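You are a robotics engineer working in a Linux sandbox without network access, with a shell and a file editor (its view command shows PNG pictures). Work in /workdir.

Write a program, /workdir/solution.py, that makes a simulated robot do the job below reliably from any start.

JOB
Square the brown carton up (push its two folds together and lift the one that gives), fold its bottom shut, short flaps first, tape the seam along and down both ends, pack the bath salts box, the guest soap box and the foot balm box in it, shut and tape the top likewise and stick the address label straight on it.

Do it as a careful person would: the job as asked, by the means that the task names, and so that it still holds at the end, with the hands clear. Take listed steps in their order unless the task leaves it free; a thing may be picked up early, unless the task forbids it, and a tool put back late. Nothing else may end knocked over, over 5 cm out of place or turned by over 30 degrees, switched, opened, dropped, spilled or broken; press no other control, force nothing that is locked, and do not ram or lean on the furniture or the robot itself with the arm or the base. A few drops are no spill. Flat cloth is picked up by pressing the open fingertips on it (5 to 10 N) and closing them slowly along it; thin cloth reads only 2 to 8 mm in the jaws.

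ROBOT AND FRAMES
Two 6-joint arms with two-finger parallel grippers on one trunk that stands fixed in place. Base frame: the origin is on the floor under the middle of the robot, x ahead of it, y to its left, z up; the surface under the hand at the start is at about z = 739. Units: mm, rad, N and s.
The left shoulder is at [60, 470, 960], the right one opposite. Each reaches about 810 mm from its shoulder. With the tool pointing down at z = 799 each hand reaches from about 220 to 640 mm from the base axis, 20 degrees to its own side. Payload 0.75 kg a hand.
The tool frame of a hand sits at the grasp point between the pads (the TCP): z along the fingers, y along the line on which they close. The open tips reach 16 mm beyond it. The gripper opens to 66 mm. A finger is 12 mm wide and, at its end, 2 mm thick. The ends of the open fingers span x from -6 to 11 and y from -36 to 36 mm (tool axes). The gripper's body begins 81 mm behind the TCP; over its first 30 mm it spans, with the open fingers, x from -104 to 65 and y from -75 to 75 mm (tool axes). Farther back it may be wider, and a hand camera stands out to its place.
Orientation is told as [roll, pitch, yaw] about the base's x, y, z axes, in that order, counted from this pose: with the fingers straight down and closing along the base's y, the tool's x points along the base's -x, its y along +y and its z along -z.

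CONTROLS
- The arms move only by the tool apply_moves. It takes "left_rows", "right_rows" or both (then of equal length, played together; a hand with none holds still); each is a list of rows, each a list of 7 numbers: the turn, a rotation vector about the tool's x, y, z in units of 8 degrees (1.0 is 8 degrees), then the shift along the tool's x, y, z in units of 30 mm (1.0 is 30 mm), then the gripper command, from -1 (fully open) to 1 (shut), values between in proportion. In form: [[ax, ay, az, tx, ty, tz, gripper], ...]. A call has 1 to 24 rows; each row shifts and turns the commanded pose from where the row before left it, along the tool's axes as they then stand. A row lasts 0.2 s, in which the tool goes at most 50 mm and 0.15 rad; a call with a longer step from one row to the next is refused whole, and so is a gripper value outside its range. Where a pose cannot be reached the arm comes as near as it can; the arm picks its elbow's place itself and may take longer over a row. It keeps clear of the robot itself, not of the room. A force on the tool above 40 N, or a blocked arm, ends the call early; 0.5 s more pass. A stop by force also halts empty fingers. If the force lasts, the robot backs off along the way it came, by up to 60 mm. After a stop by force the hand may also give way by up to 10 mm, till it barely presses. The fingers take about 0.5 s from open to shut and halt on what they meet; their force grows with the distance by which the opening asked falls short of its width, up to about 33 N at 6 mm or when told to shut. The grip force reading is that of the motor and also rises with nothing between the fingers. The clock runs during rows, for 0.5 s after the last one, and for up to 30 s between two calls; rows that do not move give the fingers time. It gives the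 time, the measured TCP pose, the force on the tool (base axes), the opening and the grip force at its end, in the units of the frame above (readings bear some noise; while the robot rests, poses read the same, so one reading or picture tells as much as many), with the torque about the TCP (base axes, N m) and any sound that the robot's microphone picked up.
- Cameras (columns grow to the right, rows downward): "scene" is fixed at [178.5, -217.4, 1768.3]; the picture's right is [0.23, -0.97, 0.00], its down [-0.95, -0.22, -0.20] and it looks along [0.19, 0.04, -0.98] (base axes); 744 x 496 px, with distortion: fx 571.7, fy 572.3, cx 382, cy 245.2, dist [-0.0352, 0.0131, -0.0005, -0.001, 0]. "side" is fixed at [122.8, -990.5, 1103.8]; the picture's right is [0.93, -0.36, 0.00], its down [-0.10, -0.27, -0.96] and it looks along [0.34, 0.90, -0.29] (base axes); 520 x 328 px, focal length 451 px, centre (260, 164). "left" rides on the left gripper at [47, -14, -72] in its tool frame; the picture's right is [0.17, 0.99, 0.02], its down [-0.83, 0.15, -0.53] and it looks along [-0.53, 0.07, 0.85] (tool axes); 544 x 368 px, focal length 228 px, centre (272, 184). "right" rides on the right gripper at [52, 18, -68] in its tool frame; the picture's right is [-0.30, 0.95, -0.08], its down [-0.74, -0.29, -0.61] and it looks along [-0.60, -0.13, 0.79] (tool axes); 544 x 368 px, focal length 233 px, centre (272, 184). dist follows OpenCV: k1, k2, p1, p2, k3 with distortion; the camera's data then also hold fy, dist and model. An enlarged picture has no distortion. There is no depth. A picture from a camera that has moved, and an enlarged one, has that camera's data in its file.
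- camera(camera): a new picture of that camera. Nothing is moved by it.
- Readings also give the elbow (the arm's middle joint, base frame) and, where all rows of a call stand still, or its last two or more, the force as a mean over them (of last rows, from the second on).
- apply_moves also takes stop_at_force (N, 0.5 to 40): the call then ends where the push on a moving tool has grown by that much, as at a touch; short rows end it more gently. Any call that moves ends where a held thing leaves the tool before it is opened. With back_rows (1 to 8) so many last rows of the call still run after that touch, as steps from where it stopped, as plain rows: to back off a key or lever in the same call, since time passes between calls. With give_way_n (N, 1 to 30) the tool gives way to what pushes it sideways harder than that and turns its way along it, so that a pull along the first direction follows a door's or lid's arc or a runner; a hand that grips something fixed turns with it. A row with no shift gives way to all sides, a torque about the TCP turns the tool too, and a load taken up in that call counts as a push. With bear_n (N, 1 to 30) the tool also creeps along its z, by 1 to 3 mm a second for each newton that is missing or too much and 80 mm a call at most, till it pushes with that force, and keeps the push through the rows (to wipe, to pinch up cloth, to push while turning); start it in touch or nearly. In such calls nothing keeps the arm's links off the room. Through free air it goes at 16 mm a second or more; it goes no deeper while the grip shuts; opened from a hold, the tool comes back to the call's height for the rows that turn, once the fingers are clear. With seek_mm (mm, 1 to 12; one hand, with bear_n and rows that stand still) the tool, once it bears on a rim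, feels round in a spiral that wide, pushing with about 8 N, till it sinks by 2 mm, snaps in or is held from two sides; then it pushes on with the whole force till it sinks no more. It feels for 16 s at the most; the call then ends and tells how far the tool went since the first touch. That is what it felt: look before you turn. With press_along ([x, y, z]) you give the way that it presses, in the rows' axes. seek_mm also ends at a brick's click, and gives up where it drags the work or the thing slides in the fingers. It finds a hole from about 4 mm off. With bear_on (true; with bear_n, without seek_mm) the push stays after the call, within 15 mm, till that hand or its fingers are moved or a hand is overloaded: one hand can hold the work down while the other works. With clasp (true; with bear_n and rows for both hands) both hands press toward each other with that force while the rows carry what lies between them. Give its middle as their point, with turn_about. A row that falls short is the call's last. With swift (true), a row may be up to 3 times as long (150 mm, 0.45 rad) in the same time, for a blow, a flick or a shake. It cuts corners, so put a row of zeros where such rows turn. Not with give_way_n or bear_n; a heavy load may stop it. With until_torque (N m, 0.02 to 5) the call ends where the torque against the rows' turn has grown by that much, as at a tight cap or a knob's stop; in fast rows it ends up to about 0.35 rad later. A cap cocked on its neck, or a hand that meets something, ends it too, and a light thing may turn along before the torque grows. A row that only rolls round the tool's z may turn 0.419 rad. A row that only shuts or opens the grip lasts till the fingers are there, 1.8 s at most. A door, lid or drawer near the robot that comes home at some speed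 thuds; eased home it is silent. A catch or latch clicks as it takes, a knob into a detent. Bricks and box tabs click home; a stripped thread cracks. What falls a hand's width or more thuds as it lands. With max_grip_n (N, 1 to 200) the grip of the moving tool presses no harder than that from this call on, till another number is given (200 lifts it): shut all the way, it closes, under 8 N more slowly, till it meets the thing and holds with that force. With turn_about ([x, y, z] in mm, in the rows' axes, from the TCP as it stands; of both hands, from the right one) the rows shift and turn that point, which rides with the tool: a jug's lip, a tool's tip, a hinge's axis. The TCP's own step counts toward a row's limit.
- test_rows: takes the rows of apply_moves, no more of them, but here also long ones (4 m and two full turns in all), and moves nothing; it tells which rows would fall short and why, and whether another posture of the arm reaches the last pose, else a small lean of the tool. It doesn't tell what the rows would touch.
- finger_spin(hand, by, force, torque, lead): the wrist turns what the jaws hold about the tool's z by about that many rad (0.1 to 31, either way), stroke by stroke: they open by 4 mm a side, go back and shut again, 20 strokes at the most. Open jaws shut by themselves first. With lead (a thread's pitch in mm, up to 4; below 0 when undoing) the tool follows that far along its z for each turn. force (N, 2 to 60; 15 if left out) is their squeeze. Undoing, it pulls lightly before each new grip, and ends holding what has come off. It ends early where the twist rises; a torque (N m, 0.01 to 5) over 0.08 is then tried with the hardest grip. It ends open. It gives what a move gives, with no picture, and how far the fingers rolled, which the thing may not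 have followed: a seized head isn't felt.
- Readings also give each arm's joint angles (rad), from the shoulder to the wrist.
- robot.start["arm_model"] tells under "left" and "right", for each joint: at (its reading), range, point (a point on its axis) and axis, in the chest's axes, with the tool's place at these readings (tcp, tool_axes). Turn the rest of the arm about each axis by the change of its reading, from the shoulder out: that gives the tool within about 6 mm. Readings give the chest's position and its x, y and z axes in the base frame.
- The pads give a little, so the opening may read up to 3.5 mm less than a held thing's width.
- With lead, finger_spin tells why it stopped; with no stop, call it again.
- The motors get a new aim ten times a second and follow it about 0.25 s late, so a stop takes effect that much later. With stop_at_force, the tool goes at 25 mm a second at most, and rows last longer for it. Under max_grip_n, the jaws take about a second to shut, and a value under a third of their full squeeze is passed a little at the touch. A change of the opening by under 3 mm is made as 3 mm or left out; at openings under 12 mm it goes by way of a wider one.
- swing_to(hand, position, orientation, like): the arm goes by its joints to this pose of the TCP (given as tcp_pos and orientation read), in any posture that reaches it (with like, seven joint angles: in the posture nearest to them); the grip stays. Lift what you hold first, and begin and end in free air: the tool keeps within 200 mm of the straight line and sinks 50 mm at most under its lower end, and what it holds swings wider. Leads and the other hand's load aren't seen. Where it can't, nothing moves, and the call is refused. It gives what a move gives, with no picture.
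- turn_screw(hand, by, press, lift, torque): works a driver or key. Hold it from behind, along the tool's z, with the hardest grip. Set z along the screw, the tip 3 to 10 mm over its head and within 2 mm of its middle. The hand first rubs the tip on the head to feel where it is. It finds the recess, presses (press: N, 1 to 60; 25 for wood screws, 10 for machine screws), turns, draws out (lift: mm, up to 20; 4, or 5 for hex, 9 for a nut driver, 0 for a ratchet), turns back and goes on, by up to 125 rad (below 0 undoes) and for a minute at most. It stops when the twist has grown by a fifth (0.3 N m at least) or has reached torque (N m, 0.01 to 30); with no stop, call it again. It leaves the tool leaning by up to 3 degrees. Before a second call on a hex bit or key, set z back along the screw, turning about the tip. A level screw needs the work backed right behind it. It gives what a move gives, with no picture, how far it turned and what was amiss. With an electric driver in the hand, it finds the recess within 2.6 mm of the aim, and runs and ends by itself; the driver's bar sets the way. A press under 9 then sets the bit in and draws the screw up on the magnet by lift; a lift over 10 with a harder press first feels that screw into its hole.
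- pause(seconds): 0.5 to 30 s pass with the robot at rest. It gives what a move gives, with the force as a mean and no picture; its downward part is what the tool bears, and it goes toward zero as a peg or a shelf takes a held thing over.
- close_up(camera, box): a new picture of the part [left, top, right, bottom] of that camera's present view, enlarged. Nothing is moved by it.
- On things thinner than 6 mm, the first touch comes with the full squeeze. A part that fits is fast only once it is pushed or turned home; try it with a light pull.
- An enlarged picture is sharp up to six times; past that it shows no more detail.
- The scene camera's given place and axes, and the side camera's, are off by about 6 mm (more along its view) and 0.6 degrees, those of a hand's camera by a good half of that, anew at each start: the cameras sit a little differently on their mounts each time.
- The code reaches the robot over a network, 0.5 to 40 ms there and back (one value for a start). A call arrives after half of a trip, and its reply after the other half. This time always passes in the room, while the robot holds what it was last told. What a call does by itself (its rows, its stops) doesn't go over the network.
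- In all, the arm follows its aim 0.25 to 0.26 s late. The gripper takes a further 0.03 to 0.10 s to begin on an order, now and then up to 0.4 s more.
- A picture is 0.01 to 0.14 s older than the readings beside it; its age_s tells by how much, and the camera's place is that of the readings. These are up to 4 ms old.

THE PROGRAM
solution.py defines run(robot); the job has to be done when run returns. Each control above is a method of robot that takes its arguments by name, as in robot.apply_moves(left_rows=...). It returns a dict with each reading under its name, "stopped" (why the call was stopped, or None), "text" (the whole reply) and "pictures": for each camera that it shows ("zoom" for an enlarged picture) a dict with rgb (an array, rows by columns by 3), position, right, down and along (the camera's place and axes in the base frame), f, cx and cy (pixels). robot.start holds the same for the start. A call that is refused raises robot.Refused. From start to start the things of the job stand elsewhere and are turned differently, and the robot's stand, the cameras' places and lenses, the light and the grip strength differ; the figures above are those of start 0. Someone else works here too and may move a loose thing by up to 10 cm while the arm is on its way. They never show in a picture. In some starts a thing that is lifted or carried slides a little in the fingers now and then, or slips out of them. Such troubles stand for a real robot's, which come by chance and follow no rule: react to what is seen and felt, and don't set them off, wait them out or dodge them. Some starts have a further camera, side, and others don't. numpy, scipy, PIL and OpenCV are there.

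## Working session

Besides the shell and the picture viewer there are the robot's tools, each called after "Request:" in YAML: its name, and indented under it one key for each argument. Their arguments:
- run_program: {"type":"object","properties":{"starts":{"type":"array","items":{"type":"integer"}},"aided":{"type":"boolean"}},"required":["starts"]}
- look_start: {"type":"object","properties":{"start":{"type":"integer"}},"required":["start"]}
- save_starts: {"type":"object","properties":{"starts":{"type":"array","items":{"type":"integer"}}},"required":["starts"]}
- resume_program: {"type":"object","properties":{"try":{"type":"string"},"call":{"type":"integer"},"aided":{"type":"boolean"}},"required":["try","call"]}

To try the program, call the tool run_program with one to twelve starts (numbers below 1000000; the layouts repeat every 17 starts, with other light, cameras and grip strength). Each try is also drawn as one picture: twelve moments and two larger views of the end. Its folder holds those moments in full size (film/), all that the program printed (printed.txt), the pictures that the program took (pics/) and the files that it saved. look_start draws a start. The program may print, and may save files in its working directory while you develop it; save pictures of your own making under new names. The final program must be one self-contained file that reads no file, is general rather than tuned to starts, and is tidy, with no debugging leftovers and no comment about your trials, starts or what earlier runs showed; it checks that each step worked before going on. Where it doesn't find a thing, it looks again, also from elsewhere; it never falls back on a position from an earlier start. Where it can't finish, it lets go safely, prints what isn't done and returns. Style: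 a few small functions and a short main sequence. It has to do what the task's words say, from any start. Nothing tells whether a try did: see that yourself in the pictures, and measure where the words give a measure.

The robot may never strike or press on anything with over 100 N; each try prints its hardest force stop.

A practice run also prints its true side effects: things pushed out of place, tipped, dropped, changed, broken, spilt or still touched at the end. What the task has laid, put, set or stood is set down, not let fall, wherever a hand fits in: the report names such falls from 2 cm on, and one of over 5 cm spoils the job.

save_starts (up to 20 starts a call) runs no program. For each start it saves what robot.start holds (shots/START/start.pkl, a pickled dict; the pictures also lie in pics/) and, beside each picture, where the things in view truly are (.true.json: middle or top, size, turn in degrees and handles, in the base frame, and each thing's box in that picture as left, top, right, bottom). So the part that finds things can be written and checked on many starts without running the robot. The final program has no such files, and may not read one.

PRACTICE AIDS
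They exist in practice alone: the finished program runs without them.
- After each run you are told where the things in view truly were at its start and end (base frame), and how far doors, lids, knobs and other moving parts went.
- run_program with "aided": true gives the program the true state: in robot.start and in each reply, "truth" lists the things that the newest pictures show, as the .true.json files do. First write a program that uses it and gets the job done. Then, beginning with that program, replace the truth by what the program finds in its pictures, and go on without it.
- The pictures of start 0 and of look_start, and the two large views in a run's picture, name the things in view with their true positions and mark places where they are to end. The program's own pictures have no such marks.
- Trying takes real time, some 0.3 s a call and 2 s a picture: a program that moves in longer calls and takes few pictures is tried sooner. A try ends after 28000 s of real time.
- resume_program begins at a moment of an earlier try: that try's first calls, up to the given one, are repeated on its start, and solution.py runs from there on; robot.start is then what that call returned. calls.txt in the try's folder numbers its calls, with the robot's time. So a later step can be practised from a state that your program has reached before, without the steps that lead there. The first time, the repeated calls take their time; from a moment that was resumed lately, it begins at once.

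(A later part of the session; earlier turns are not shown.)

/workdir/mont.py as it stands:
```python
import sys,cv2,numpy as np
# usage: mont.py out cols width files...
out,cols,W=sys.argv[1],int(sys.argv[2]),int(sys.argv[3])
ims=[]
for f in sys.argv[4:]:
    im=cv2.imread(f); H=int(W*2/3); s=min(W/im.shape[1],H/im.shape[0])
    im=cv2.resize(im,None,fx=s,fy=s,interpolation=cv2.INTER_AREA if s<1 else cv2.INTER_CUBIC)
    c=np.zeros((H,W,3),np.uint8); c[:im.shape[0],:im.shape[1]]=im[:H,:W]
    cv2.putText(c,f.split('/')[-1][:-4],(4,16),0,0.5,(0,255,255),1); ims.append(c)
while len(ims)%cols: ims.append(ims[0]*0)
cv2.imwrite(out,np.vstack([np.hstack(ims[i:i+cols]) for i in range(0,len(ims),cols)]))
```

View /workdir/runs/126_start74/film.png

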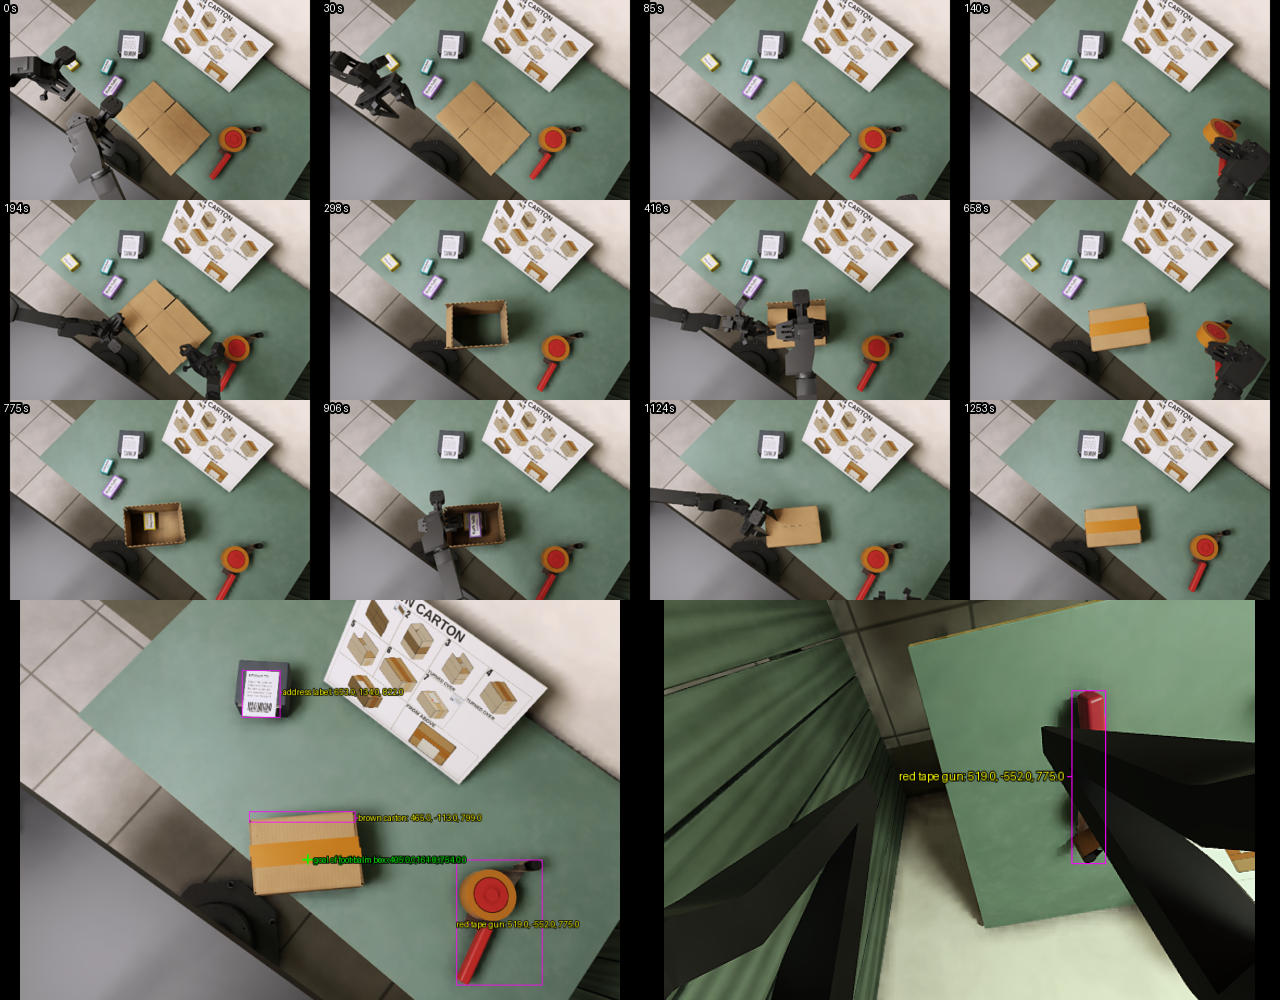

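View /workdir/runs/126_start76/film.png

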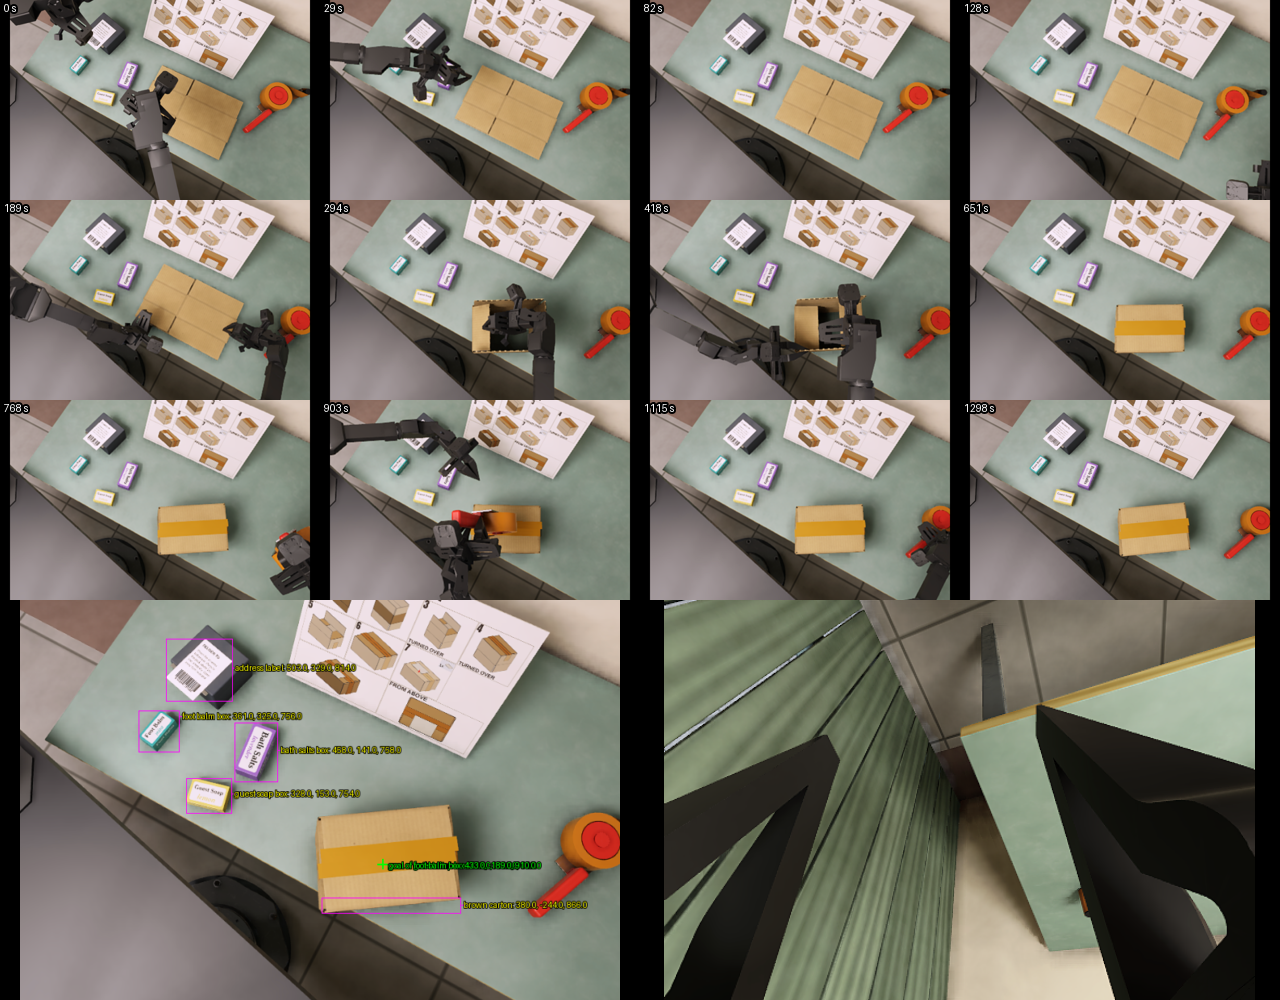

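```bash
cd /workdir && cat src/i_tape.py
```

```text
# ---------------------------------------------------------------- taping

ORIGIN = np.zeros(3), np.eye(3)
HANDLE, NOSE, DROOP = np.array([-46, -18, -3]), np.array([154, -51, -29]), 42
END, TOP = LONG / 2 + CARD + 12, HALF_HEIGHT[0] + CARD + 12


def gun_grasp(gun, tilt, twist=0, roll=180):
    return gun[0] + gun[1] @ HANDLE, gun[1] @ leaning(heading(twist), tilt, roll)


USUAL_HOLD = shifted(gun_grasp(ORIGIN, DROOP + 7), [-9, 0, -7])  # it sags a little once it hangs free


def gun_lift(gun, tilt, twist, roll, slid):
    """The hand's path from above the handle on; the gun turns in a light grip while its nose rests on the table.

    The farther it has slid in the fingers, the steeper it hangs."""
    grasp = shifted(gun_grasp(gun, tilt, twist, roll), -slid * gun[1][:, 0])
    path = [shifted(grasp, -70 * grasp[1][:, 2]), grasp]
    for t, lift in (0.33, 0), (0.67, 0), (1, 0), (1, 90 - 0.7 * slid):
        lean = tilt + t * ((0 if slid > 50 else min(tilt, 6)) - tilt)
        place = gun[0] + gun[1] @ (NOSE + about_y(t * (DROOP + slid / 2 - lean)) @ (HANDLE - slid * X - NOSE)) + lift * Z
        beyond = max(0, norm((place - SHOULDER["right"])[:2]) - 560 + lift / 3 + slid)
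        path.append((place - t * beyond * outward("right", place), gun_grasp(gun, lean, twist, roll)[1]))
    return path


def plan_lift(cell, gun, slid=0, roll=180):
    def margins(path):
        yield from cell.margins("right", path, cell.obstacles("gun", "trunk"))
        yield gap(hand_blocks("right", path[1]), TRUNK) - 18

    return best((gun_lift(gun, tilt, twist, roll, slid) for tilt in (0, 10, 20, 28, 36, -12, -24, -36, -48) for twist in (0, 7, -7, 14, -14)),
                margins, 8, "grasp the tape gun")


def lift_gun(cell, path):
    """Take the gun up from where the hand waits over it. Tells whether it came along."""
    cell.arrive(right=path[1], speed=80)
    cell.jaws(right=0, force=12, rest=5)
    cell.gun_hold, cell.solids["gun"] = USUAL_HOLD, []
    if cell.move(right=path[2:-1], speed=80) and cell.jaws(right=0) and cell.move(right=path[-1]) and 18 < cell.width("right") < 26:
        cell.push["right"] = 4.3 * Z
        return True
    cell.jaws(right=66)
    cell.move(right=path[-1])
    return False


def put_hanging_gun(cell, slid):
    """Lay the gun down that hangs by the end of its handle."""
    way = outward("right", cell.gun_home[0] - 40 * Y)
    put_gun(cell, (np.r_[SHOULDER["right"][:2], cell.gun_home[0][2]] + 420 * way, about_z(bearing(way))), slid)


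def right_gun(cell):
    """Tip a fallen gun over if it stands on edge; lift it off its wrong side till it hangs plumb."""
    middle, R = cell.gun
    if R[2, 2] > -0.5:
        path = [eased("right", tips_at(middle + R @ (ROLL + side * Z) + up * Z, DOWN)) for side, up in ((65, 110), (65, 32), (-45, 32), (-45, 110))]
        cell.reach(right=path, right_width=0, height=1000)
        cell.move(right=path[1:], speed=60)
    else:
        path = plan_lift(cell, (middle + R @ (2 * HANDLE * Y), R @ turn(X, 180)), 85, roll=0)
        cell.reach(right=path, right_width=66, height=1000)
        if lift_gun(cell, path):
            put_hanging_gun(cell, 85)


def pick_gun(cell):
    at_home = cell.gun is cell.gun_home
    for again in range(8):
        at_home = at_home and bool(cell.solids["gun"])
        if again or not cell.solids["gun"]:
            cell.park("right")
            cell.see_gun()
            cell.gun_home = cell.gun if at_home else cell.gun_home
        if cell.gun[1][2, 2] < 0.5:
            cell.say("gun fell", cell.gun[0], cell.gun[1][2], bearing(cell.gun[1][:, 0]))  # DEV
            right_gun(cell)
            continue
        before, path = cell.gun, plan_lift(cell, cell.gun)
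        cell.reach(right=path, right_width=66, height=1000)
        seen = refind_gun(cell.eyes.look("right"), cell.gun)
        cell.say("gun", seen and (before[1].T @ (seen[0] - before[0]), rotvec(seen[1] @ before[1].T)[2]), refind_gun.dbg[1] * 100)  # DEV
        if (seen or again % 2) and lift_gun(cell, [carried(pose, before, seen or before) for pose in path]):
            return
    raise Failed("the tape gun could not be picked up")


def put_gun(cell, place, slid=6):
    """Lay the gun down, nose first."""
    path = plan_lift(cell, place, slid)[::-1]
    cell.reach(right=path, height=min(1080, cell.aim["right"][0][2] + 60))
    cell.arrive(right=shifted(path[1], 10 * Z), within=4)
    cell.push["right"] = 0 * Z
    cell.move(right=path[1:-1], speed=60)
    cell.jaws(right=66)
    cell.move(right=path[-1])
    cell.gun, cell.solids["gun"] = place, gun_blocks(place)


@persistent
def move_gun(cell, place):
    pick_gun(cell)
    put_gun(cell, place)
    cell.park()


def return_gun(cell):
    """See to it that the gun lies where it was found."""
    for _ in range(4):
        cell.see_gun()
        cell.say("gun lies", cell.gun_home[1].T @ (cell.gun[0] - cell.gun_home[0]), rotvec(cell.gun[1] @ cell.gun_home[1].T)[2])  # DEV
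        if norm(cell.gun[0] - cell.gun_home[0]) < 32 and norm(rotvec(cell.gun[1] @ cell.gun_home[1].T)) < 18:
            return
        move_gun(cell, cell.gun_home)
    raise Failed("the tape gun does not lie in its place")


def clear_gun(cell, needed):
    """Lay the gun aside for the time being, if it lies where room is needed."""
    def margins(place):
        yield gap(gun_blocks(place), needed) - 10
        yield gap(gun_blocks(place), cell.obstacles("gun")) - 10
        yield norm((place[0] + place[1] @ HANDLE - SHOULDER["right"])[:2]) - 250
        yield 620 - norm((place[0] + place[1] @ HANDLE - SHOULDER["right"])[:2])

    if gap(cell.solids["gun"], needed) < 5:
        shifts = sorted(itertools.product(range(-60, 61, 20), range(0, -221, -20), [0]), key=norm)
        move_gun(cell, best((shifted(cell.gun_home, by) for by in shifts), margins, 15, "lay the tape gun aside"))


def gun_at(carton, along, height, lean, aside=0):
    """The upright gun with its roller at a place by the seam; the lean is positive with the handle ahead."""
    bend = max(lean, 0) / 14  # leaning ahead, it bends the wrist aside
    R = about_z(carton.yaw) @ about_y(-lean) @ turn(X, bend) @ np.column_stack([-Z, X, -Y])
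    return carton.at(along, aside + 2 * bend, height) - R @ ROLLER, R


def holding(cell, gun):
    """The pose of the right hand that brings the gun in it into a pose."""
    return carried(cell.gun_hold, ORIGIN, gun)


def see_held_gun(cell):
    """How the gun sits in the fingers; None if that is far from how it was gripped."""
    hand, before = cell.pose("right"), cell.gun_hold
    extent = corners(gun_blocks(carried(ORIGIN, before, hand)))
    view = cell.eyes.look("scene", np.r_[extent + [40, 40, 0], extent - [40, 40, 0]])

    def hold(x):
        return before[0] + x[:3], turn(x[3:], 1) @ before[1]

    x, seen = max((fit_gun(view, lambda x: carried(ORIGIN, hold(x), hand), [0, 0, 0, 0, droop, 0], [5, 1.5, 4, 1, 8, 1])
                   for droop in (0, -8, 8)), key=lambda result: result[1])
    cell.say("hold", x, seen * 100)  # DEV
    return hold(x) if seen > 0.3 and x[0] > -18 and abs(x[4]) < 15 else None


def roller_path(cell, steps):
    return [holding(cell, gun_at(cell.carton, *step)) for step in steps]


READY = [(END + 22, TOP, -25), (END + 22, 30, -36)]
DABS = [(END - overlap, height + rise, -44) for height in (10, 29, 48) for overlap, rise in ((-2, 6), (30, 0))]
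UP_AND_OVER = [(END - 20, 60, -46), (END - 16, TOP + 6, -46), (END - 15, TOP + 18, -38), (94, TOP + 10, -20),
               (92, TOP - 15, -12, -9), (40, TOP - 15, 0, -10)]
ALONG = [(-20, TOP - 15, 12, -10), (-70, TOP - 15, 22, -8)]
OVER = [(-108, TOP - 15, 40, -5), (-END - 4, TOP - 8, 54, -3), (-END - 12, TOP - 8, 56, -3), (-END - 4, 40, 61, -3)]
DOWNWARD = [(-END - 4, 44), (-END + 24, 45), (-END + 28, 34), (-END + 29, 24), (-END + 30, 14)]


def steady_pose(carton):
    """The left hand on the far flap, beside the gun's way."""
    return tips_at(carton.at(0, 52, HALF_HEIGHT[0] + CARD), leaning(heading(carton.yaw - 42), 64))


def roll(cell, steps, speed=50):
    """Run the roller through places by the seam. Tells what was heard."""
    cell.sounds.clear()
    cell.trace = lambda i: [(np.array(steps[i]), cell.carton.axes.T @ (T[0] + T[1] @ ROLLER - tcarton(cell)[0]), cell.carton.axes.T @ rotvec(T[1] @ gun_at(cell.carton, *steps[i])[1].T), "M", 10 * cell.carton.axes[:, 1] @ cell.now["right_moment"], steps[i][0] - roller_place(cell)[0]) for T in [tgun(cell)]][0]  # DEV
    if not cell.move(right=roller_path(cell, steps), speed=speed):
        raise Mishap("the tape gun was stopped on its way")
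    return cell.sounds


def roller_place(cell):
    gun = carried(ORIGIN, cell.gun_hold, cell.pose("right"))
    return cell.carton.axes.T @ (gun[0] + gun[1] @ ROLLER - cell.carton.middle)


def feel_top(cell):
    """Correct the height of the gun in the fingers while its roller stands on the carton."""
    cell.say("felt", roller_place(cell) - TOP * Z)  # DEV
    cell.gun_hold = shifted(cell.gun_hold, (roller_place(cell)[2] - TOP) * carried(ORIGIN, cell.gun_hold, cell.pose("right"))[1][2])


def lift_left_hand(cell):
    if cell.push["left"].any():
        cell.bear("left", 0)
        cell.shift(40 * Z)
        cell.grip["left"] = 1
        cell.move(shifted(steady_pose(cell.carton), 40 * Z + 130 * heading(cell.carton.yaw + 135)))


def tape_up_and_along(cell):
    """Dab a strip onto the right end wall and draw it along the seam."""
    roll(cell, DABS + UP_AND_OVER)
    lift_left_hand(cell)
    feel_top(cell)
    roll(cell, ALONG)


def steady_carton(cell):
    steady = steady_pose(cell.carton)
    steady = shifted(steady, max(0, stretch("left", steady) - 584) * (cell.carton.axes @ [-1, 0.3, 0]))
    cell.move(shifted(steady, 25 * Z))
    cell.settle(shifted(steady, 25 * Z), within=4)
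    cell.move(cell.leading("left", shifted(steady, -2 * Z)), speed=60)
    cell.bear("left", 11)


def flattest(cell, along, height, aside):
    """A step with the gun as flat as there is room for; the flatter it lies, the less its push pries the jaws open."""
    steps = [(along, height, lean, aside) for lean in range(74, 59, -2)]
    return next((step for step, pose in zip(steps, roller_path(cell, steps))
                 if gap(hand_blocks("right", pose), TRUNK) > 18 and stretch("right", pose) < 562), steps[-1])


def tape_down_and_cut(cell):
    """Roll the strip down the left end wall, twice over, and tip the gun till its blade cuts."""
    roll(cell, OVER)
    if roller_place(cell)[2] > 45:  # it still hangs on the edge
        roll(cell, [(-END - 24, TOP, 52), (-END - 16, 40, 58), OVER[-1]])
    roll(cell, [flattest(cell, *step, aside) for aside in (-10, 3) for step in DOWNWARD])
    for lean in 46, 40, 34:
        if "snap" in roll(cell, [(*DOWNWARD[-1], lean)]):
            break


def withdraw_gun(cell):
    along, _, height = np.clip(roller_place(cell) * [1.35, 1, 1], -150, 150)
    roll(cell, [(along, height + 6, -along / 4.5), (along, TOP + 40, -along / 5)])
    lift_left_hand(cell)
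    cell.park("left")
    roll(cell, [(x, TOP + 50, -x / 10) for x in (max(along, 0), 90)], 150)
    if not cell.holds_gun():
        raise Mishap("the tape gun slipped out of the fingers")
    put_gun(cell, cell.gun_home if cell.carton.flaps[4] else cell.gun)


def fetch_gun(cell):
    pick_gun(cell)
    cell.reach(right=roller_path(cell, READY + UP_AND_OVER + ALONG + OVER), height=1080)
    cell.gun_hold = see_held_gun(cell)
    if not cell.gun_hold:
        put_hanging_gun(cell, 76)
        raise Mishap("the tape gun slid in the fingers")


def tape_seam(cell):
    """Fetch the gun, tape the seam that the left hand holds shut, and lay the gun down again."""
    fetch_gun(cell)
    cell.bear("left", 14)  # any stop of an arm has taken the load off
    with contextlib.suppress(Mishap):
        tape_up_and_along(cell)
        steady_carton(cell)
        tape_down_and_cut(cell)
    withdraw_gun(cell)


def tape_shows(view, carton, places):
    """For places (along, height) on the tape's way, whether they are of another tint than the card beside them, or gleam."""
    rgb = sample(view.rgb, view.pixels(np.array([[carton.at(x, y, z) for y in (-11, -6, 6, 11, -48, -40, 40, 48)] for x, z in places])))
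    tape, card = np.median(rgb[:, :4], axis=1) + 0.01, np.median(rgb[:, 4:], axis=1) + 0.01
    tint, gleam = tape[:, 2] / tape[:, 0] - card[:, 2] / card[:, 0], tape[:, 0] - card[:, 0]
    tape_shows.dbg, tape_shows.gleam = 100 * tint, 100 * gleam  # DEV
    return (np.abs(tint) > 0.08) | (gleam > np.where(np.array(places)[:, 1] > 50, 0.045, 0.07))


def is_taped(cell):
    """Look whether the tape runs along the seam and down both ends."""
    cell.park()
    carton = see_standing(cell)
    shown = [tape_shows(cell.eyes.around(carton.middle, 170), carton, [(x, TOP - 14) for x in range(-100, 101, 10)]).mean()]
    cell.say("tape", tape_shows.dbg.round())  # DEV
    cell.reach(eased("left", tips_at(carton.at(-200, 0, 70), leaning(heading(carton.yaw - 15), 30))),
               eased("right", tips_at(carton.at(175, 0, 70), leaning(-carton.axes[:, 0], 35, 180))), left_width=66, right_width=66, height=1000)
    for hand, end in ("left", -1), ("right", 1):
        shown.append(tape_shows(cell.eyes.look(hand), carton, [(end * (END - 12), z) for z in range(23, 44, 5)]).mean())
        cell.say("tape", tape_shows.dbg.round())  # DEV
    cell.park()
    cell.say("shown", shown)  # DEV
    return min(shown) > 0.8
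```

```bash
cd /workdir && tail -22 runs/126_start74/calls.txt | cut -c1-260; echo; cat src/b_arms.py
```

```text
575 1204.8 s apply_moves
576 1208.2 s apply_moves
577 1209.1 s apply_moves
578 1210.0 s apply_moves
579 1210.9 s apply_moves
580 1212.5 s apply_moves
581 1217.8 s apply_moves
582 1218.6 s apply_moves
583 1221.7 s apply_moves
584 1227.2 s apply_moves
585 1232.5 s apply_moves
586 1237.0 s apply_moves
587 1239.0 s apply_moves
588 1239.5 s apply_moves
589 1240.4 s apply_moves
590 1241.3 s apply_moves
591 1242.7 s apply_moves
592 1243.8 s apply_moves
593 1249.2 s apply_moves
594 1251.7 s apply_moves
595 1252.5 s swing_to
596 1253.2 s swing_to



# ---------------------------------------------------------------- moving

DOWN = np.diag([-1.0, 1, -1])
STIFFNESS = np.array([43, 265, 227, 60, 37, 10.4])
SENSE = {"left": np.array([-1, 1, 1, -1, 1, -1]), "right": np.ones(6)}


class Arms:
    """Moves the two hands and keeps the books on what they were last told."""

    def __init__(self, robot):
        self.robot, self.now, self.sounds = robot, robot.start, []
        self.grip, self.push = {h: -1.0 for h in HANDS}, {h: 0 * Z for h in HANDS}
        self.offsets = {h: np.zeros(6) for h in HANDS}
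        self.aim, self.sent, self.rising, self.unsure = {}, {}, {}, set()
        self.take_stock(*HANDS)

    def call(self, control, **arguments):
        reply = getattr(self.robot, control)(**arguments)
        if "left_tcp_pos" in reply:
            self.now = reply
        self.sounds += re.findall(r"rip|snap|thud", " ".join(re.findall(r"heard.*", reply["text"])))
        return reply

    def take_stock(self, *hands):
        for hand in hands:
            self.aim[hand], self.rising[hand] = self.pose(hand), 0
            self.sent[hand] = self.reading(hand) if self.push[hand][2] < 0 else self.as_read(hand, [self.aim[hand]])[0]
        self.unsure.update(hands)

    def reading(self, hand):
        R = Rotation.from_euler("xyz", self.now[hand + "_orientation"]).as_matrix()
        return np.array(self.now[hand + "_tcp_pos"]), R @ DOWN

    def joints(self, hand):
        q = np.degrees(self.now[hand + "_joint angles"])[[0, 1, 3, 4, 5, 6]]
        return q * SENSE[hand] + self.offsets[hand]

    def pose(self, hand):
        return nudged(hand, self.reading(hand), self.joints(hand) - self.offsets[hand], self.offsets[hand])

    def tips(self, hand):
        return tips_of(self.pose(hand))

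    def width(self, hand):
        return self.now[hand + "_grip_width"]

    def as_read(self, hand, way):
        """What the arm has to be told in order to go truly through these poses."""
        joints, told = [self.joints(hand)], []
        for pose in [self.aim[hand]] + way:
            joints.append(joints[-1] if (q := nearest(hand, pose, joints[-1])) is None else q)
        for pose, before, q in zip(way, joints[1:], joints[2:]):
            self.rising[hand] = np.clip(self.rising[hand] + (before - q) / 0.15, 0, 1)
            lead = friction_lead(hand, q, self.rising[hand], self.push[hand][2]) + force_lead(hand, q, self.push[hand])
            told.append(nudged(hand, pose, q, lead - self.offsets[hand]))
        return told

    def play(self, ways, **options):
        """Send lists of poses, a row for each. Tells whether all of them were run."""
        count = max(map(len, ways.values()))
        told = {h: [self.sent[h]] + self.as_read(h, w + w[-1:] * (count - len(w))) for h, w in ways.items()}
        parts = [max(row_count(w[i], w[i + 1], 49, 8.5) for w in told.values()) for i in range(count)]
        told = {h: w[:1] + [between(a, b, (k + 1) / n) for a, b, n in zip(w, w[1:], parts) for k in range(n)]
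                for h, w in told.items()}
        for i in range(0, sum(parts), 24):
            rows = {h + "_rows": [np.r_[rotvec(a[1].T @ b[1]) / 8, a[1].T @ (b[0] - a[0]) / 30, self.grip[h]].tolist()
                                  for a, b in zip(w[i:i + 24], w[i + 1:])] for h, w in told.items()}
            reply = self.call("apply_moves", **rows, **options)
            short = re.search(r"(left|right) hand out of reach.*?row (\d+)", reply["text"])
            self.sent.update({h: w[i + int(short[2]) if short else min(i + 24, sum(parts))] for h, w in told.items()})
            if reply["stopped"] or short:
                self.aim.update({h: self.pose(h) for h in ways})
                self.take_stock(*(HANDS if reply["stopped"] else [short[1]]))
                if (lost := re.search(r"(left|right) hand.{0,20} left the tool", reply["text"])) and self.grip[lost[1]] == 1:
                    raise Mishap("a thing slipped out of the fingers")
                return False
        self.aim.update({h: w[-1] for h, w in ways.items()})
        if "bear_n" in options:
            self.take_stock(*ways)
        return True

    def move(self, left=None, right=None, speed=150, rest=0, **options):
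        """Take one hand or both in straight lines through a pose or a list of poses."""
        paths = as_paths(left, right)
        ways = {h: [self.aim[h]] for h in paths}
        for i in range(max(map(len, paths.values()))):
            legs = {h: (ways[h][-1], p[min(i, len(p) - 1)]) for h, p in paths.items()}
            n = max(row_count(a, b, speed / 5, min(8, speed / 15)) for a, b in legs.values())
            for h, (a, b) in legs.items():
                ways[h] += [between(a, b, k / n) for k in range(1, n + 1)]
        return self.play({h: w[1:] + w[-1:] * rest for h, w in ways.items()}, **options)

    def shift(self, left=None, right=None, **options):
        return self.move(**{h: shifted(self.aim[h], by) for h, by in zip(HANDS, (left, right))
                            if by is not None}, **options)

    def settle(self, left=None, right=None, within=2.0, pressing=np.zeros(3), tries=4, **options):
        """Aim past what the soft joints leave undone till the hands are as wanted, but for the way they press."""
        goals = {h: p[0] for h, p in as_paths(left, right).items()}
        for _ in range(tries):
            lags = {h: (np.eye(3) - np.outer(pressing, pressing)) @ (p - self.pose(h)[0]) for h, (p, _) in goals.items()}
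            fixes = {h: (self.aim[h][0] + lag * min(1, 25 / norm(lag)), goals[h][1] @ self.pose(h)[1].T @ self.aim[h][1])
                     for h, lag in lags.items() if norm(lag) > within}
            if not fixes or not self.move(**fixes, **options):
                break

    def arrive(self, left=None, right=None, within=2.0, **options):
        """Move, and settle on the last poses."""
        if not self.move(left, right, **options):
            raise Mishap("an arm was stopped on its way")
        self.settle(**{h: path[-1] for h, path in as_paths(left, right).items()}, within=within)

    def leading(self, hand, pose):
        """A pose plus the lead by which the aim now runs ahead of the hand."""
        p, R = self.pose(hand)
        return pose[0] + self.aim[hand][0] - p, self.aim[hand][1] @ R.T @ pose[1]

    def track(self, left=None, right=None, speed=100):
        """Follow paths under load, pose by pose, making up for what the joints give."""
        paths = as_paths(left, right)
        return all(self.move(**{h: self.leading(h, pose) for h, pose in zip(paths, poses)}, speed=speed)
                   for poses in zip(*paths.values()))

    def bear(self, hand, force):
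        """Press straight down where the hand touches, or with 0 stop doing so."""
        before = self.push[hand]
        for share in 0.5, 1:
            self.push[hand] = before + share * (-force * Z - before)
            self.play({hand: [self.aim[hand]] * 2})

    def jaws(self, rest=3, force=200, **widths):
        self.grip.update({h: 1 - w / 33 for h, w in widths.items()})
        return self.play({h: [self.aim[h]] * (1 + rest) for h in widths}, max_grip_n=force)

    def swing_to(self, hand, q):
        """Go by the joints to a posture close by; this also settles any doubt about the arm's aim."""
        (p, R), = self.as_read(hand, [forward(hand, q)])
        with contextlib.suppress(self.robot.Refused):
            reply = self.call("swing_to", hand=hand, position=p.tolist(), orientation=Rotation.from_matrix(R @ DOWN).as_euler("xyz").tolist(),
                              like=np.insert(np.radians(q - self.offsets[hand]) * SENSE[hand], 2, 0).tolist())
            self.aim[hand], self.sent[hand] = forward(hand, q), (p, R)
            self.unsure.discard(hand)
            self.take_stock(*HANDS * bool(reply["stopped"]))

    def reach(self, left=None, right=None, height=1060, **widths):
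        """Go through free air to where paths begin, in postures that suit the whole paths."""
        self.grip.update({h[:-6]: 1 - w / 33 for h, w in widths.items()})
        goals = {h: best_posture(h, path) for h, path in as_paths(left, right).items()}
        if min(room for _, room in goals.values()) < 0:
            raise Failed("a place is out of reach")

        def way(hand):
            return swing(hand, self.joints(hand), goals[hand][0], height, self.push[hand].any())

        for _ in range(3):
            if self.play({h: [forward(h, q) for q in way(h) + [goals[h][0]] * 2] for h in goals}):
                for hand in self.unsure & set(goals):
                    self.swing_to(hand, goals[hand][0])
                return
            for hand in goals:
                if abs(self.joints(hand)[4]) < 12:  # rows can't steer a straight wrist
                    self.swing_to(hand, next(q for q in way(hand) if abs(q[4]) >= min(20, abs(goals[hand][0][4]))))
        raise Mishap("an arm was stopped on its way")


def friction_lead(hand, q, rising, load):
    """Degrees by which the joints' aims have to run ahead, by what they bear and the way that each last turned."""
    elbow = 60 * cos(q[1]) + 300 * sin(q[1])
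    levers = elbow + 300 * sin(q[1] + q[2]) + (forward(hand, q)[0] - SHOULDER[hand]) @ heading(q[0]) / 2
    strain = np.array([1, (levers + elbow) / 1000, (levers - 1.5 * elbow) / 450, 1, 1, 1])
    return (strain * ([0.12, -0.35, 0.05, 0.1, 0.12, 0.1] - rising * [0.24, 1.65, 0.7, 0.2, 0.4, 0.2])
            - load * rising * [0, 0.1, 0, 0, 0, 0])


def force_lead(hand, q, force):
    """Degrees by which the soft joints' aims have to run ahead for the hand to exert a force."""
    levers = np.array([forward(hand, q + e)[0] - forward(hand, q - e)[0] for e in np.eye(6) / 2]) if force.any() else np.zeros((6, 3))
    return np.degrees(np.degrees(levers) @ force / 1000 / STIFFNESS)


def swing(hand, q, goal, height, loaded):
    """Postures that lead up, across and down from one to another, turning the wrist while high."""
    far, pace = (460, 0.5) if loaded else (500, 1)
    way, ends = [q], [forward(hand, q)[0], forward(hand, goal)[0]]
    high = [SHOULDER[hand] + outward(hand, p) * np.clip(norm((p - SHOULDER[hand])[:2]), 330, far)
            + Z * (max(height, p[2]) - SHOULDER[hand][2]) for p in ends]
    for point, wrist in (high[0], q[3:]), (high[1], goal[3:]), (ends[1], goal[3:]):
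        p, w = forward(hand, q)[0], q[3:].copy()
        steps = np.linspace(0, 1, int(max(norm(point - p) / 10, np.abs(wrist - w).sum() / 3)) + 2)[1:]
        steerable = np.cumsum((np.abs(w[1] + steps * (wrist[1] - w[1])) > 20) + 0.001)
        for t, twist in zip(steps, steerable / steerable[-1]):
            q = place_with_wrist(hand, np.r_[q[:3], w + [twist, t, t] * (wrist - w)], p + t * (point - p))
            way.append(q)
    return thinned(hand, way + [goal], pace)


def as_paths(left, right):
    return {h: [p] if isinstance(p, tuple) else list(p) for h, p in zip(HANDS, (left, right)) if p is not None}


def thinned(hand, way, pace):
    """As few postures of a fine path as a row's limits allow."""
    kept = way[:1]
    for q, ahead in zip(way, way[1:]):
        if row_count(forward(hand, kept[-1]), forward(hand, ahead), 46 * pace, 8 * pace) > 1 or np.abs(ahead - kept[-1]).max() > 14 * pace:
            kept.append(q)
    return kept[1:] + way[-1:]


def row_count(a, b, step, angle):
    return int(max(norm(b[0] - a[0]) / step, norm(rotvec(a[1].T @ b[1])) / angle)) + 1
```

```bash
cd /workdir && ls runs/126_start76/pics | grep png | tr '\n' ' '; echo; grep -n -i -E "stop|snap|force" runs/126_start76/calls.txt | cut -c1-200 | tail -30; cat src/e_cell.py src/m_main.py
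```

```text
000_left.png 000_right.png 000_scene.png 000_side.png 005_scene.png 006_zoom.png 007_zoom.png 009_left.png 012_left.png 014_left.png 017_left.png 021_left.png 024_left.png 026_left.png 029_left.png 034_right.png 037_right.png 039_right.png 042_right.png 044_right.png 047_right.png 053_right.png 055_right.png 059_zoom.png 061_zoom.png 062_zoom.png 063_zoom.png 064_zoom.png 068_right.png 081_zoom.png 085_right.png 104_zoom.png 124_zoom.png 160_zoom.png 184_zoom.png 195_zoom.png 206_zoom.png 217_zoom.png 231_zoom.png 245_zoom.png 263_zoom.png 279_zoom.png 290_zoom.png 291_zoom.png 297_zoom.png 300_right.png 312_zoom.png 351_zoom.png 352_zoom.png 354_left.png 355_right.png 363_zoom.png 370_zoom.png 373_right.png 385_zoom.png 425_zoom.png 426_zoom.png 428_left.png 429_right.png 437_zoom.png 449_zoom.png 456_zoom.png 459_right.png 471_zoom.png 509_zoom.png 510_zoom.png 512_left.png 513_right.png 520_zoom.png 526_zoom.png 529_right.png 541_zoom.png 579_zoom.png 580_zoom.png 582_left.png 583_right.png 590_zoom.png 599_zoom.png 602_right.png 614_zoom.png 652_zoom.png 653_zoom.png 655_left.png 656_right.png 


# ---------------------------------------------------------------- the robot at its table

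LOOKOUTS = ("left", 400), ("left", 150), ("right", -200), ("right", -470), ("right", -700)


def best(options, margins, enough, what):
    """The first option whose margins (mm or degrees) are all enough, else the one with the widest."""
    widest, choice = -np.inf, None
    for option in options:
        least = np.inf
        for margin in margins(option):
            least = min(least, margin)
            if least <= widest:
                break
        if least > widest:
            widest, choice = least, option
        if widest >= enough:
            break
    if widest < -5:
        raise NoRoom(f"there is no room to {what}")
    return choice


class Cell(Arms):
    """The arms, their eyes and what has been seen."""

    def __init__(self, robot):
        super().__init__(robot)
        self.eyes, self.table, self.edges = Eyes(self), TABLE, None
        self.flat = self.carton = self.gun = self.gun_home = self.gun_hold = self.label = self.workplace = None
        self.solids = {"trunk": TRUNK}

    def obstacles(self, *but):
        return [b for name, blocks in self.solids.items() if name not in but for b in blocks]

    def on_table(self, point):
        return min(inward @ point - distance for inward, distance in self.edges)

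    def margins(self, hand, path, obstacles, width=66):
        """The room that a hand has on a path: in its joints, to the obstacles and over the table."""
        yield best_posture(hand, path)[1] + 5
        for pose in path:
            blocks = hand_blocks(hand, pose, width)
            yield min(gap(blocks, obstacles), min(c[2] - np.abs(R[2]) @ h for c, R, h in blocks[8:]) - self.table + 5)

    def park(self, *hands):
        if goals := {h: PARK[h] for h in hands or HANDS if norm(self.aim[h][0] - PARK[h][0]) > 1}:
            self.reach(**goals)

    def seek(self, what, finder, near, radius):
        """Look for a thing; failing that, again with the free arms out of the way, then with their cameras."""
        found, free = finder(self.eyes.around(near, radius)), [hand for hand in HANDS if not self.push[hand].any()]
        if found is None and free:
            self.park(*free)
            found = finder(self.eyes.around(near, radius + 120))
        for hand, y in sorted(LOOKOUTS, key=lambda lookout: abs(lookout[1] - near[1])):
            if found is None and hand in free:
                self.reach(**{hand: tips_at([np.clip(near[0] - 130, 300, 420), y, 1040], DOWN)})
                found = finder(self.eyes.look(hand))
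                self.park(hand)
        if found is None:
            raise Unseen(f"the {what} is not to be seen")
        return found

    def see_box(self, name):
        near, radius = (self.solids[name][0][0], 200) if self.solids.get(name) else (np.array([450, 110, self.table]), 340)
        self.solids[name] = [self.seek(name + " box", lambda v: find_box(v, name, self.table), near, radius)]
        return self.solids[name][0]

    def see_gun(self):
        near, radius = (self.gun[0], 260) if self.solids.get("gun") else (np.array([520, -520, self.table]), 360)
        self.gun = self.seek("tape gun", lambda v: find_gun(v, self.table), near, radius)
        self.solids["gun"] = gun_blocks(self.gun)

    def holds(self, hand):
        return self.grip[hand] == 1 and self.width(hand) > 1

    def holds_gun(self):
        return self.holds("right") and self.solids.get("gun") == []

    def see_label(self, near, radius):
        self.label = self.seek("address label", lambda v: find_label(v, self.table + 75), near, radius)
        self.solids["feeder"] = [block(*self.label, [-33, -60, -75], [85, 60, 0]), block(*self.label, [-57, -38, -1], [57, 38, 0])]


def survey(cell):
    """Calibrate arms and cameras on the flat carton, then find everything else."""
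    cameras = {h: (R.T @ (eye - p), R.T @ axes) for h in HANDS
               for (p, R), (eye, axes) in [(cell.pose(h), View(cell.robot.start["pictures"][h], 1).pose)]}
    cell.park()
    whole = cell.eyes.look()
    flat = cell.seek("flat carton", lambda v: find_flat(v, TABLE), np.array([450, -230, TABLE]), 380)
    middle = lying(*flat[:2], TABLE, flat[2]).middle
    views = [cell.eyes.around(middle, 250)]
    for hand in HANDS:
        for q in viewpoints(hand, cameras[hand], middle, cell.joints(hand)):
            cell.reach(**{hand: forward(hand, q)}, height=980)
            views.append(cell.eyes.look(hand))
        cell.park(hand)
    cell.flat, cell.table = calibrate(cell, cell.eyes, views, flat)
    whole.pose = corrected(whole, cell.eyes.mount["scene"], None)
    cell.edges, cell.solids["leaflet"] = find_table(whole, cell.table), find_leaflet(whole, cell.table)
    cell.see_gun()
    cell.gun_home = cell.gun
    cell.see_label(np.array([560, 120, cell.table]), 300)
    for name in BOXES:
        cell.see_box(name)


def let_go(cell):
    """Set down what the hands hold and take them out of the way."""
    cell.bear("left", 0)
    if cell.holds_gun():
        with contextlib.suppress(Mishap):
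            put_gun(cell, cell.gun)
    cell.push["right"] = 0 * Z
    for hand in filter(cell.holds, HANDS):
        cell.shift(**{hand: (cell.table + 10 - cell.tips(hand)[2]) * Z}, stop_at_force=12)
    cell.jaws(left=66, right=66)
    cell.shift(70 * Z, 70 * Z)
    cell.park()


def persistent(step):
    """Makes a step, which has to begin with a look at its things, start anew after a mishap."""
    def repeated(cell, *arguments):
        for _ in range(4):
            try:
                return step(cell, *arguments)
            except Mishap:
                cell.say("MISHAP", step.__name__, traceback.format_exc().split("\n")[-2], re.findall(r", in (\w+)", traceback.format_exc())[1:])  # DEV
                let_go(cell)
        return step(cell, *arguments)

    return repeated


# ---------------------------------------------------------------- the job

@persistent
def shut_and_tape(cell):
    hold_shut(cell)
    tape_seam(cell)
    if not is_taped(cell):
        raise Mishap("the tape does not cover the seam and both ends")


def seal(cell):
    fold_flaps(cell)
    shut_and_tape(cell)


def run(robot):
    cell = Cell(robot)
    steps = [(survey, "finding the things"), (square_up, "squaring the carton up"), (seal, "shutting and taping the bottom"),
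             (turn_over, "turning the carton over"), (pack, "packing the boxes"), (seal, "shutting and taping the top"),
             (stick_label, "sticking the label on"), (return_gun, "putting the tape gun back")]
    try:
        while steps:
            steps[0][0](cell)
            cell.park()
            del steps[0]
    except (Failed, robot.Refused) as reason:
        with contextlib.suppress(Failed, robot.Refused):
            let_go(cell)
        print(f"Stopped because {reason}. Not done: {', '.join(what for _, what in steps)}.")
```

```bash
cd /workdir && P=runs/126_start76/pics; python3 mont.py w/a.png 3 540 $P/352_zoom.png $P/354_left.png $P/355_right.png $P/426_zoom.png $P/428_left.png $P/429_right.png $P/653_zoom.png $P/655_left.png $P/656_right.png; ls runs/126_start74/pics | grep png | tail -5; ls runs/126_start74/film; cat w/g9.py
```

```text
591_zoom.png
592_zoom.png
599_zoom.png
603_right.png
615_zoom.png
00_0s.png
01_30s.png
02_85s.png
03_140s.png
04_194s.png
05_298s.png
06_416s.png
07_658s.png
08_775s.png
09_906s.png
10_1124s.png
11_1253s.png
import sys,json; sys.path[:0]=['/workdir']
from dev import *
def load(f,gain=None):
    p=json.load(open(f.replace('.png','.json'))); p['rgb']=cv2.imread(f)[...,::-1].copy(); v=View(p,gain); v.hiding=[]; return v
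if __name__=='__main__':
    d='/workdir/runs/121_start56/pics/'
    print(open(d+'319_zoom.json').read()[:400])
    g=load(sorted(glob.glob(d+'*scene.png'))[1]).gain; v=load(d+'319_zoom.png',g); table=732
    for p in patches(v,v.mask(RED),table+43): print(p)
    m,L,W,yaw,f=[p for p in patches(v,v.mask(RED),table+43) if p[4]>.8][0]; yaw=wrap(yaw,180)+180
    R=about_z(yaw)@turn(X,180); o=m-R@[-153+L/2,-17.5,-14]; print(o,yaw); ims=[]
    for z in -29,-24:
        G=np.mgrid[-170:171:.4,-90:91:.4,:1].T[0]+[0,0,z]; im=(sample(v.rgb,v.pixels(o+G@R.T))*300).clip(0,255).astype(np.uint8)[...,::-1].copy()
        for x in range(-160,161,20):
            for y in range(-80,81,20): cv2.circle(im,(int((x+170)/.4),int((y+90)/.4)),1+2*(x%100==0 and y==0),(255,0,0),-1)
        ims.append(im)
    v=load(d+'778_right.png'.replace('778','326'),None) if 0 else v
    ims+= [cv2.imread(d+'326_right.png'),cv2.imread(d+'329_right.png')]
    sheet(ims,2,850,455)
```

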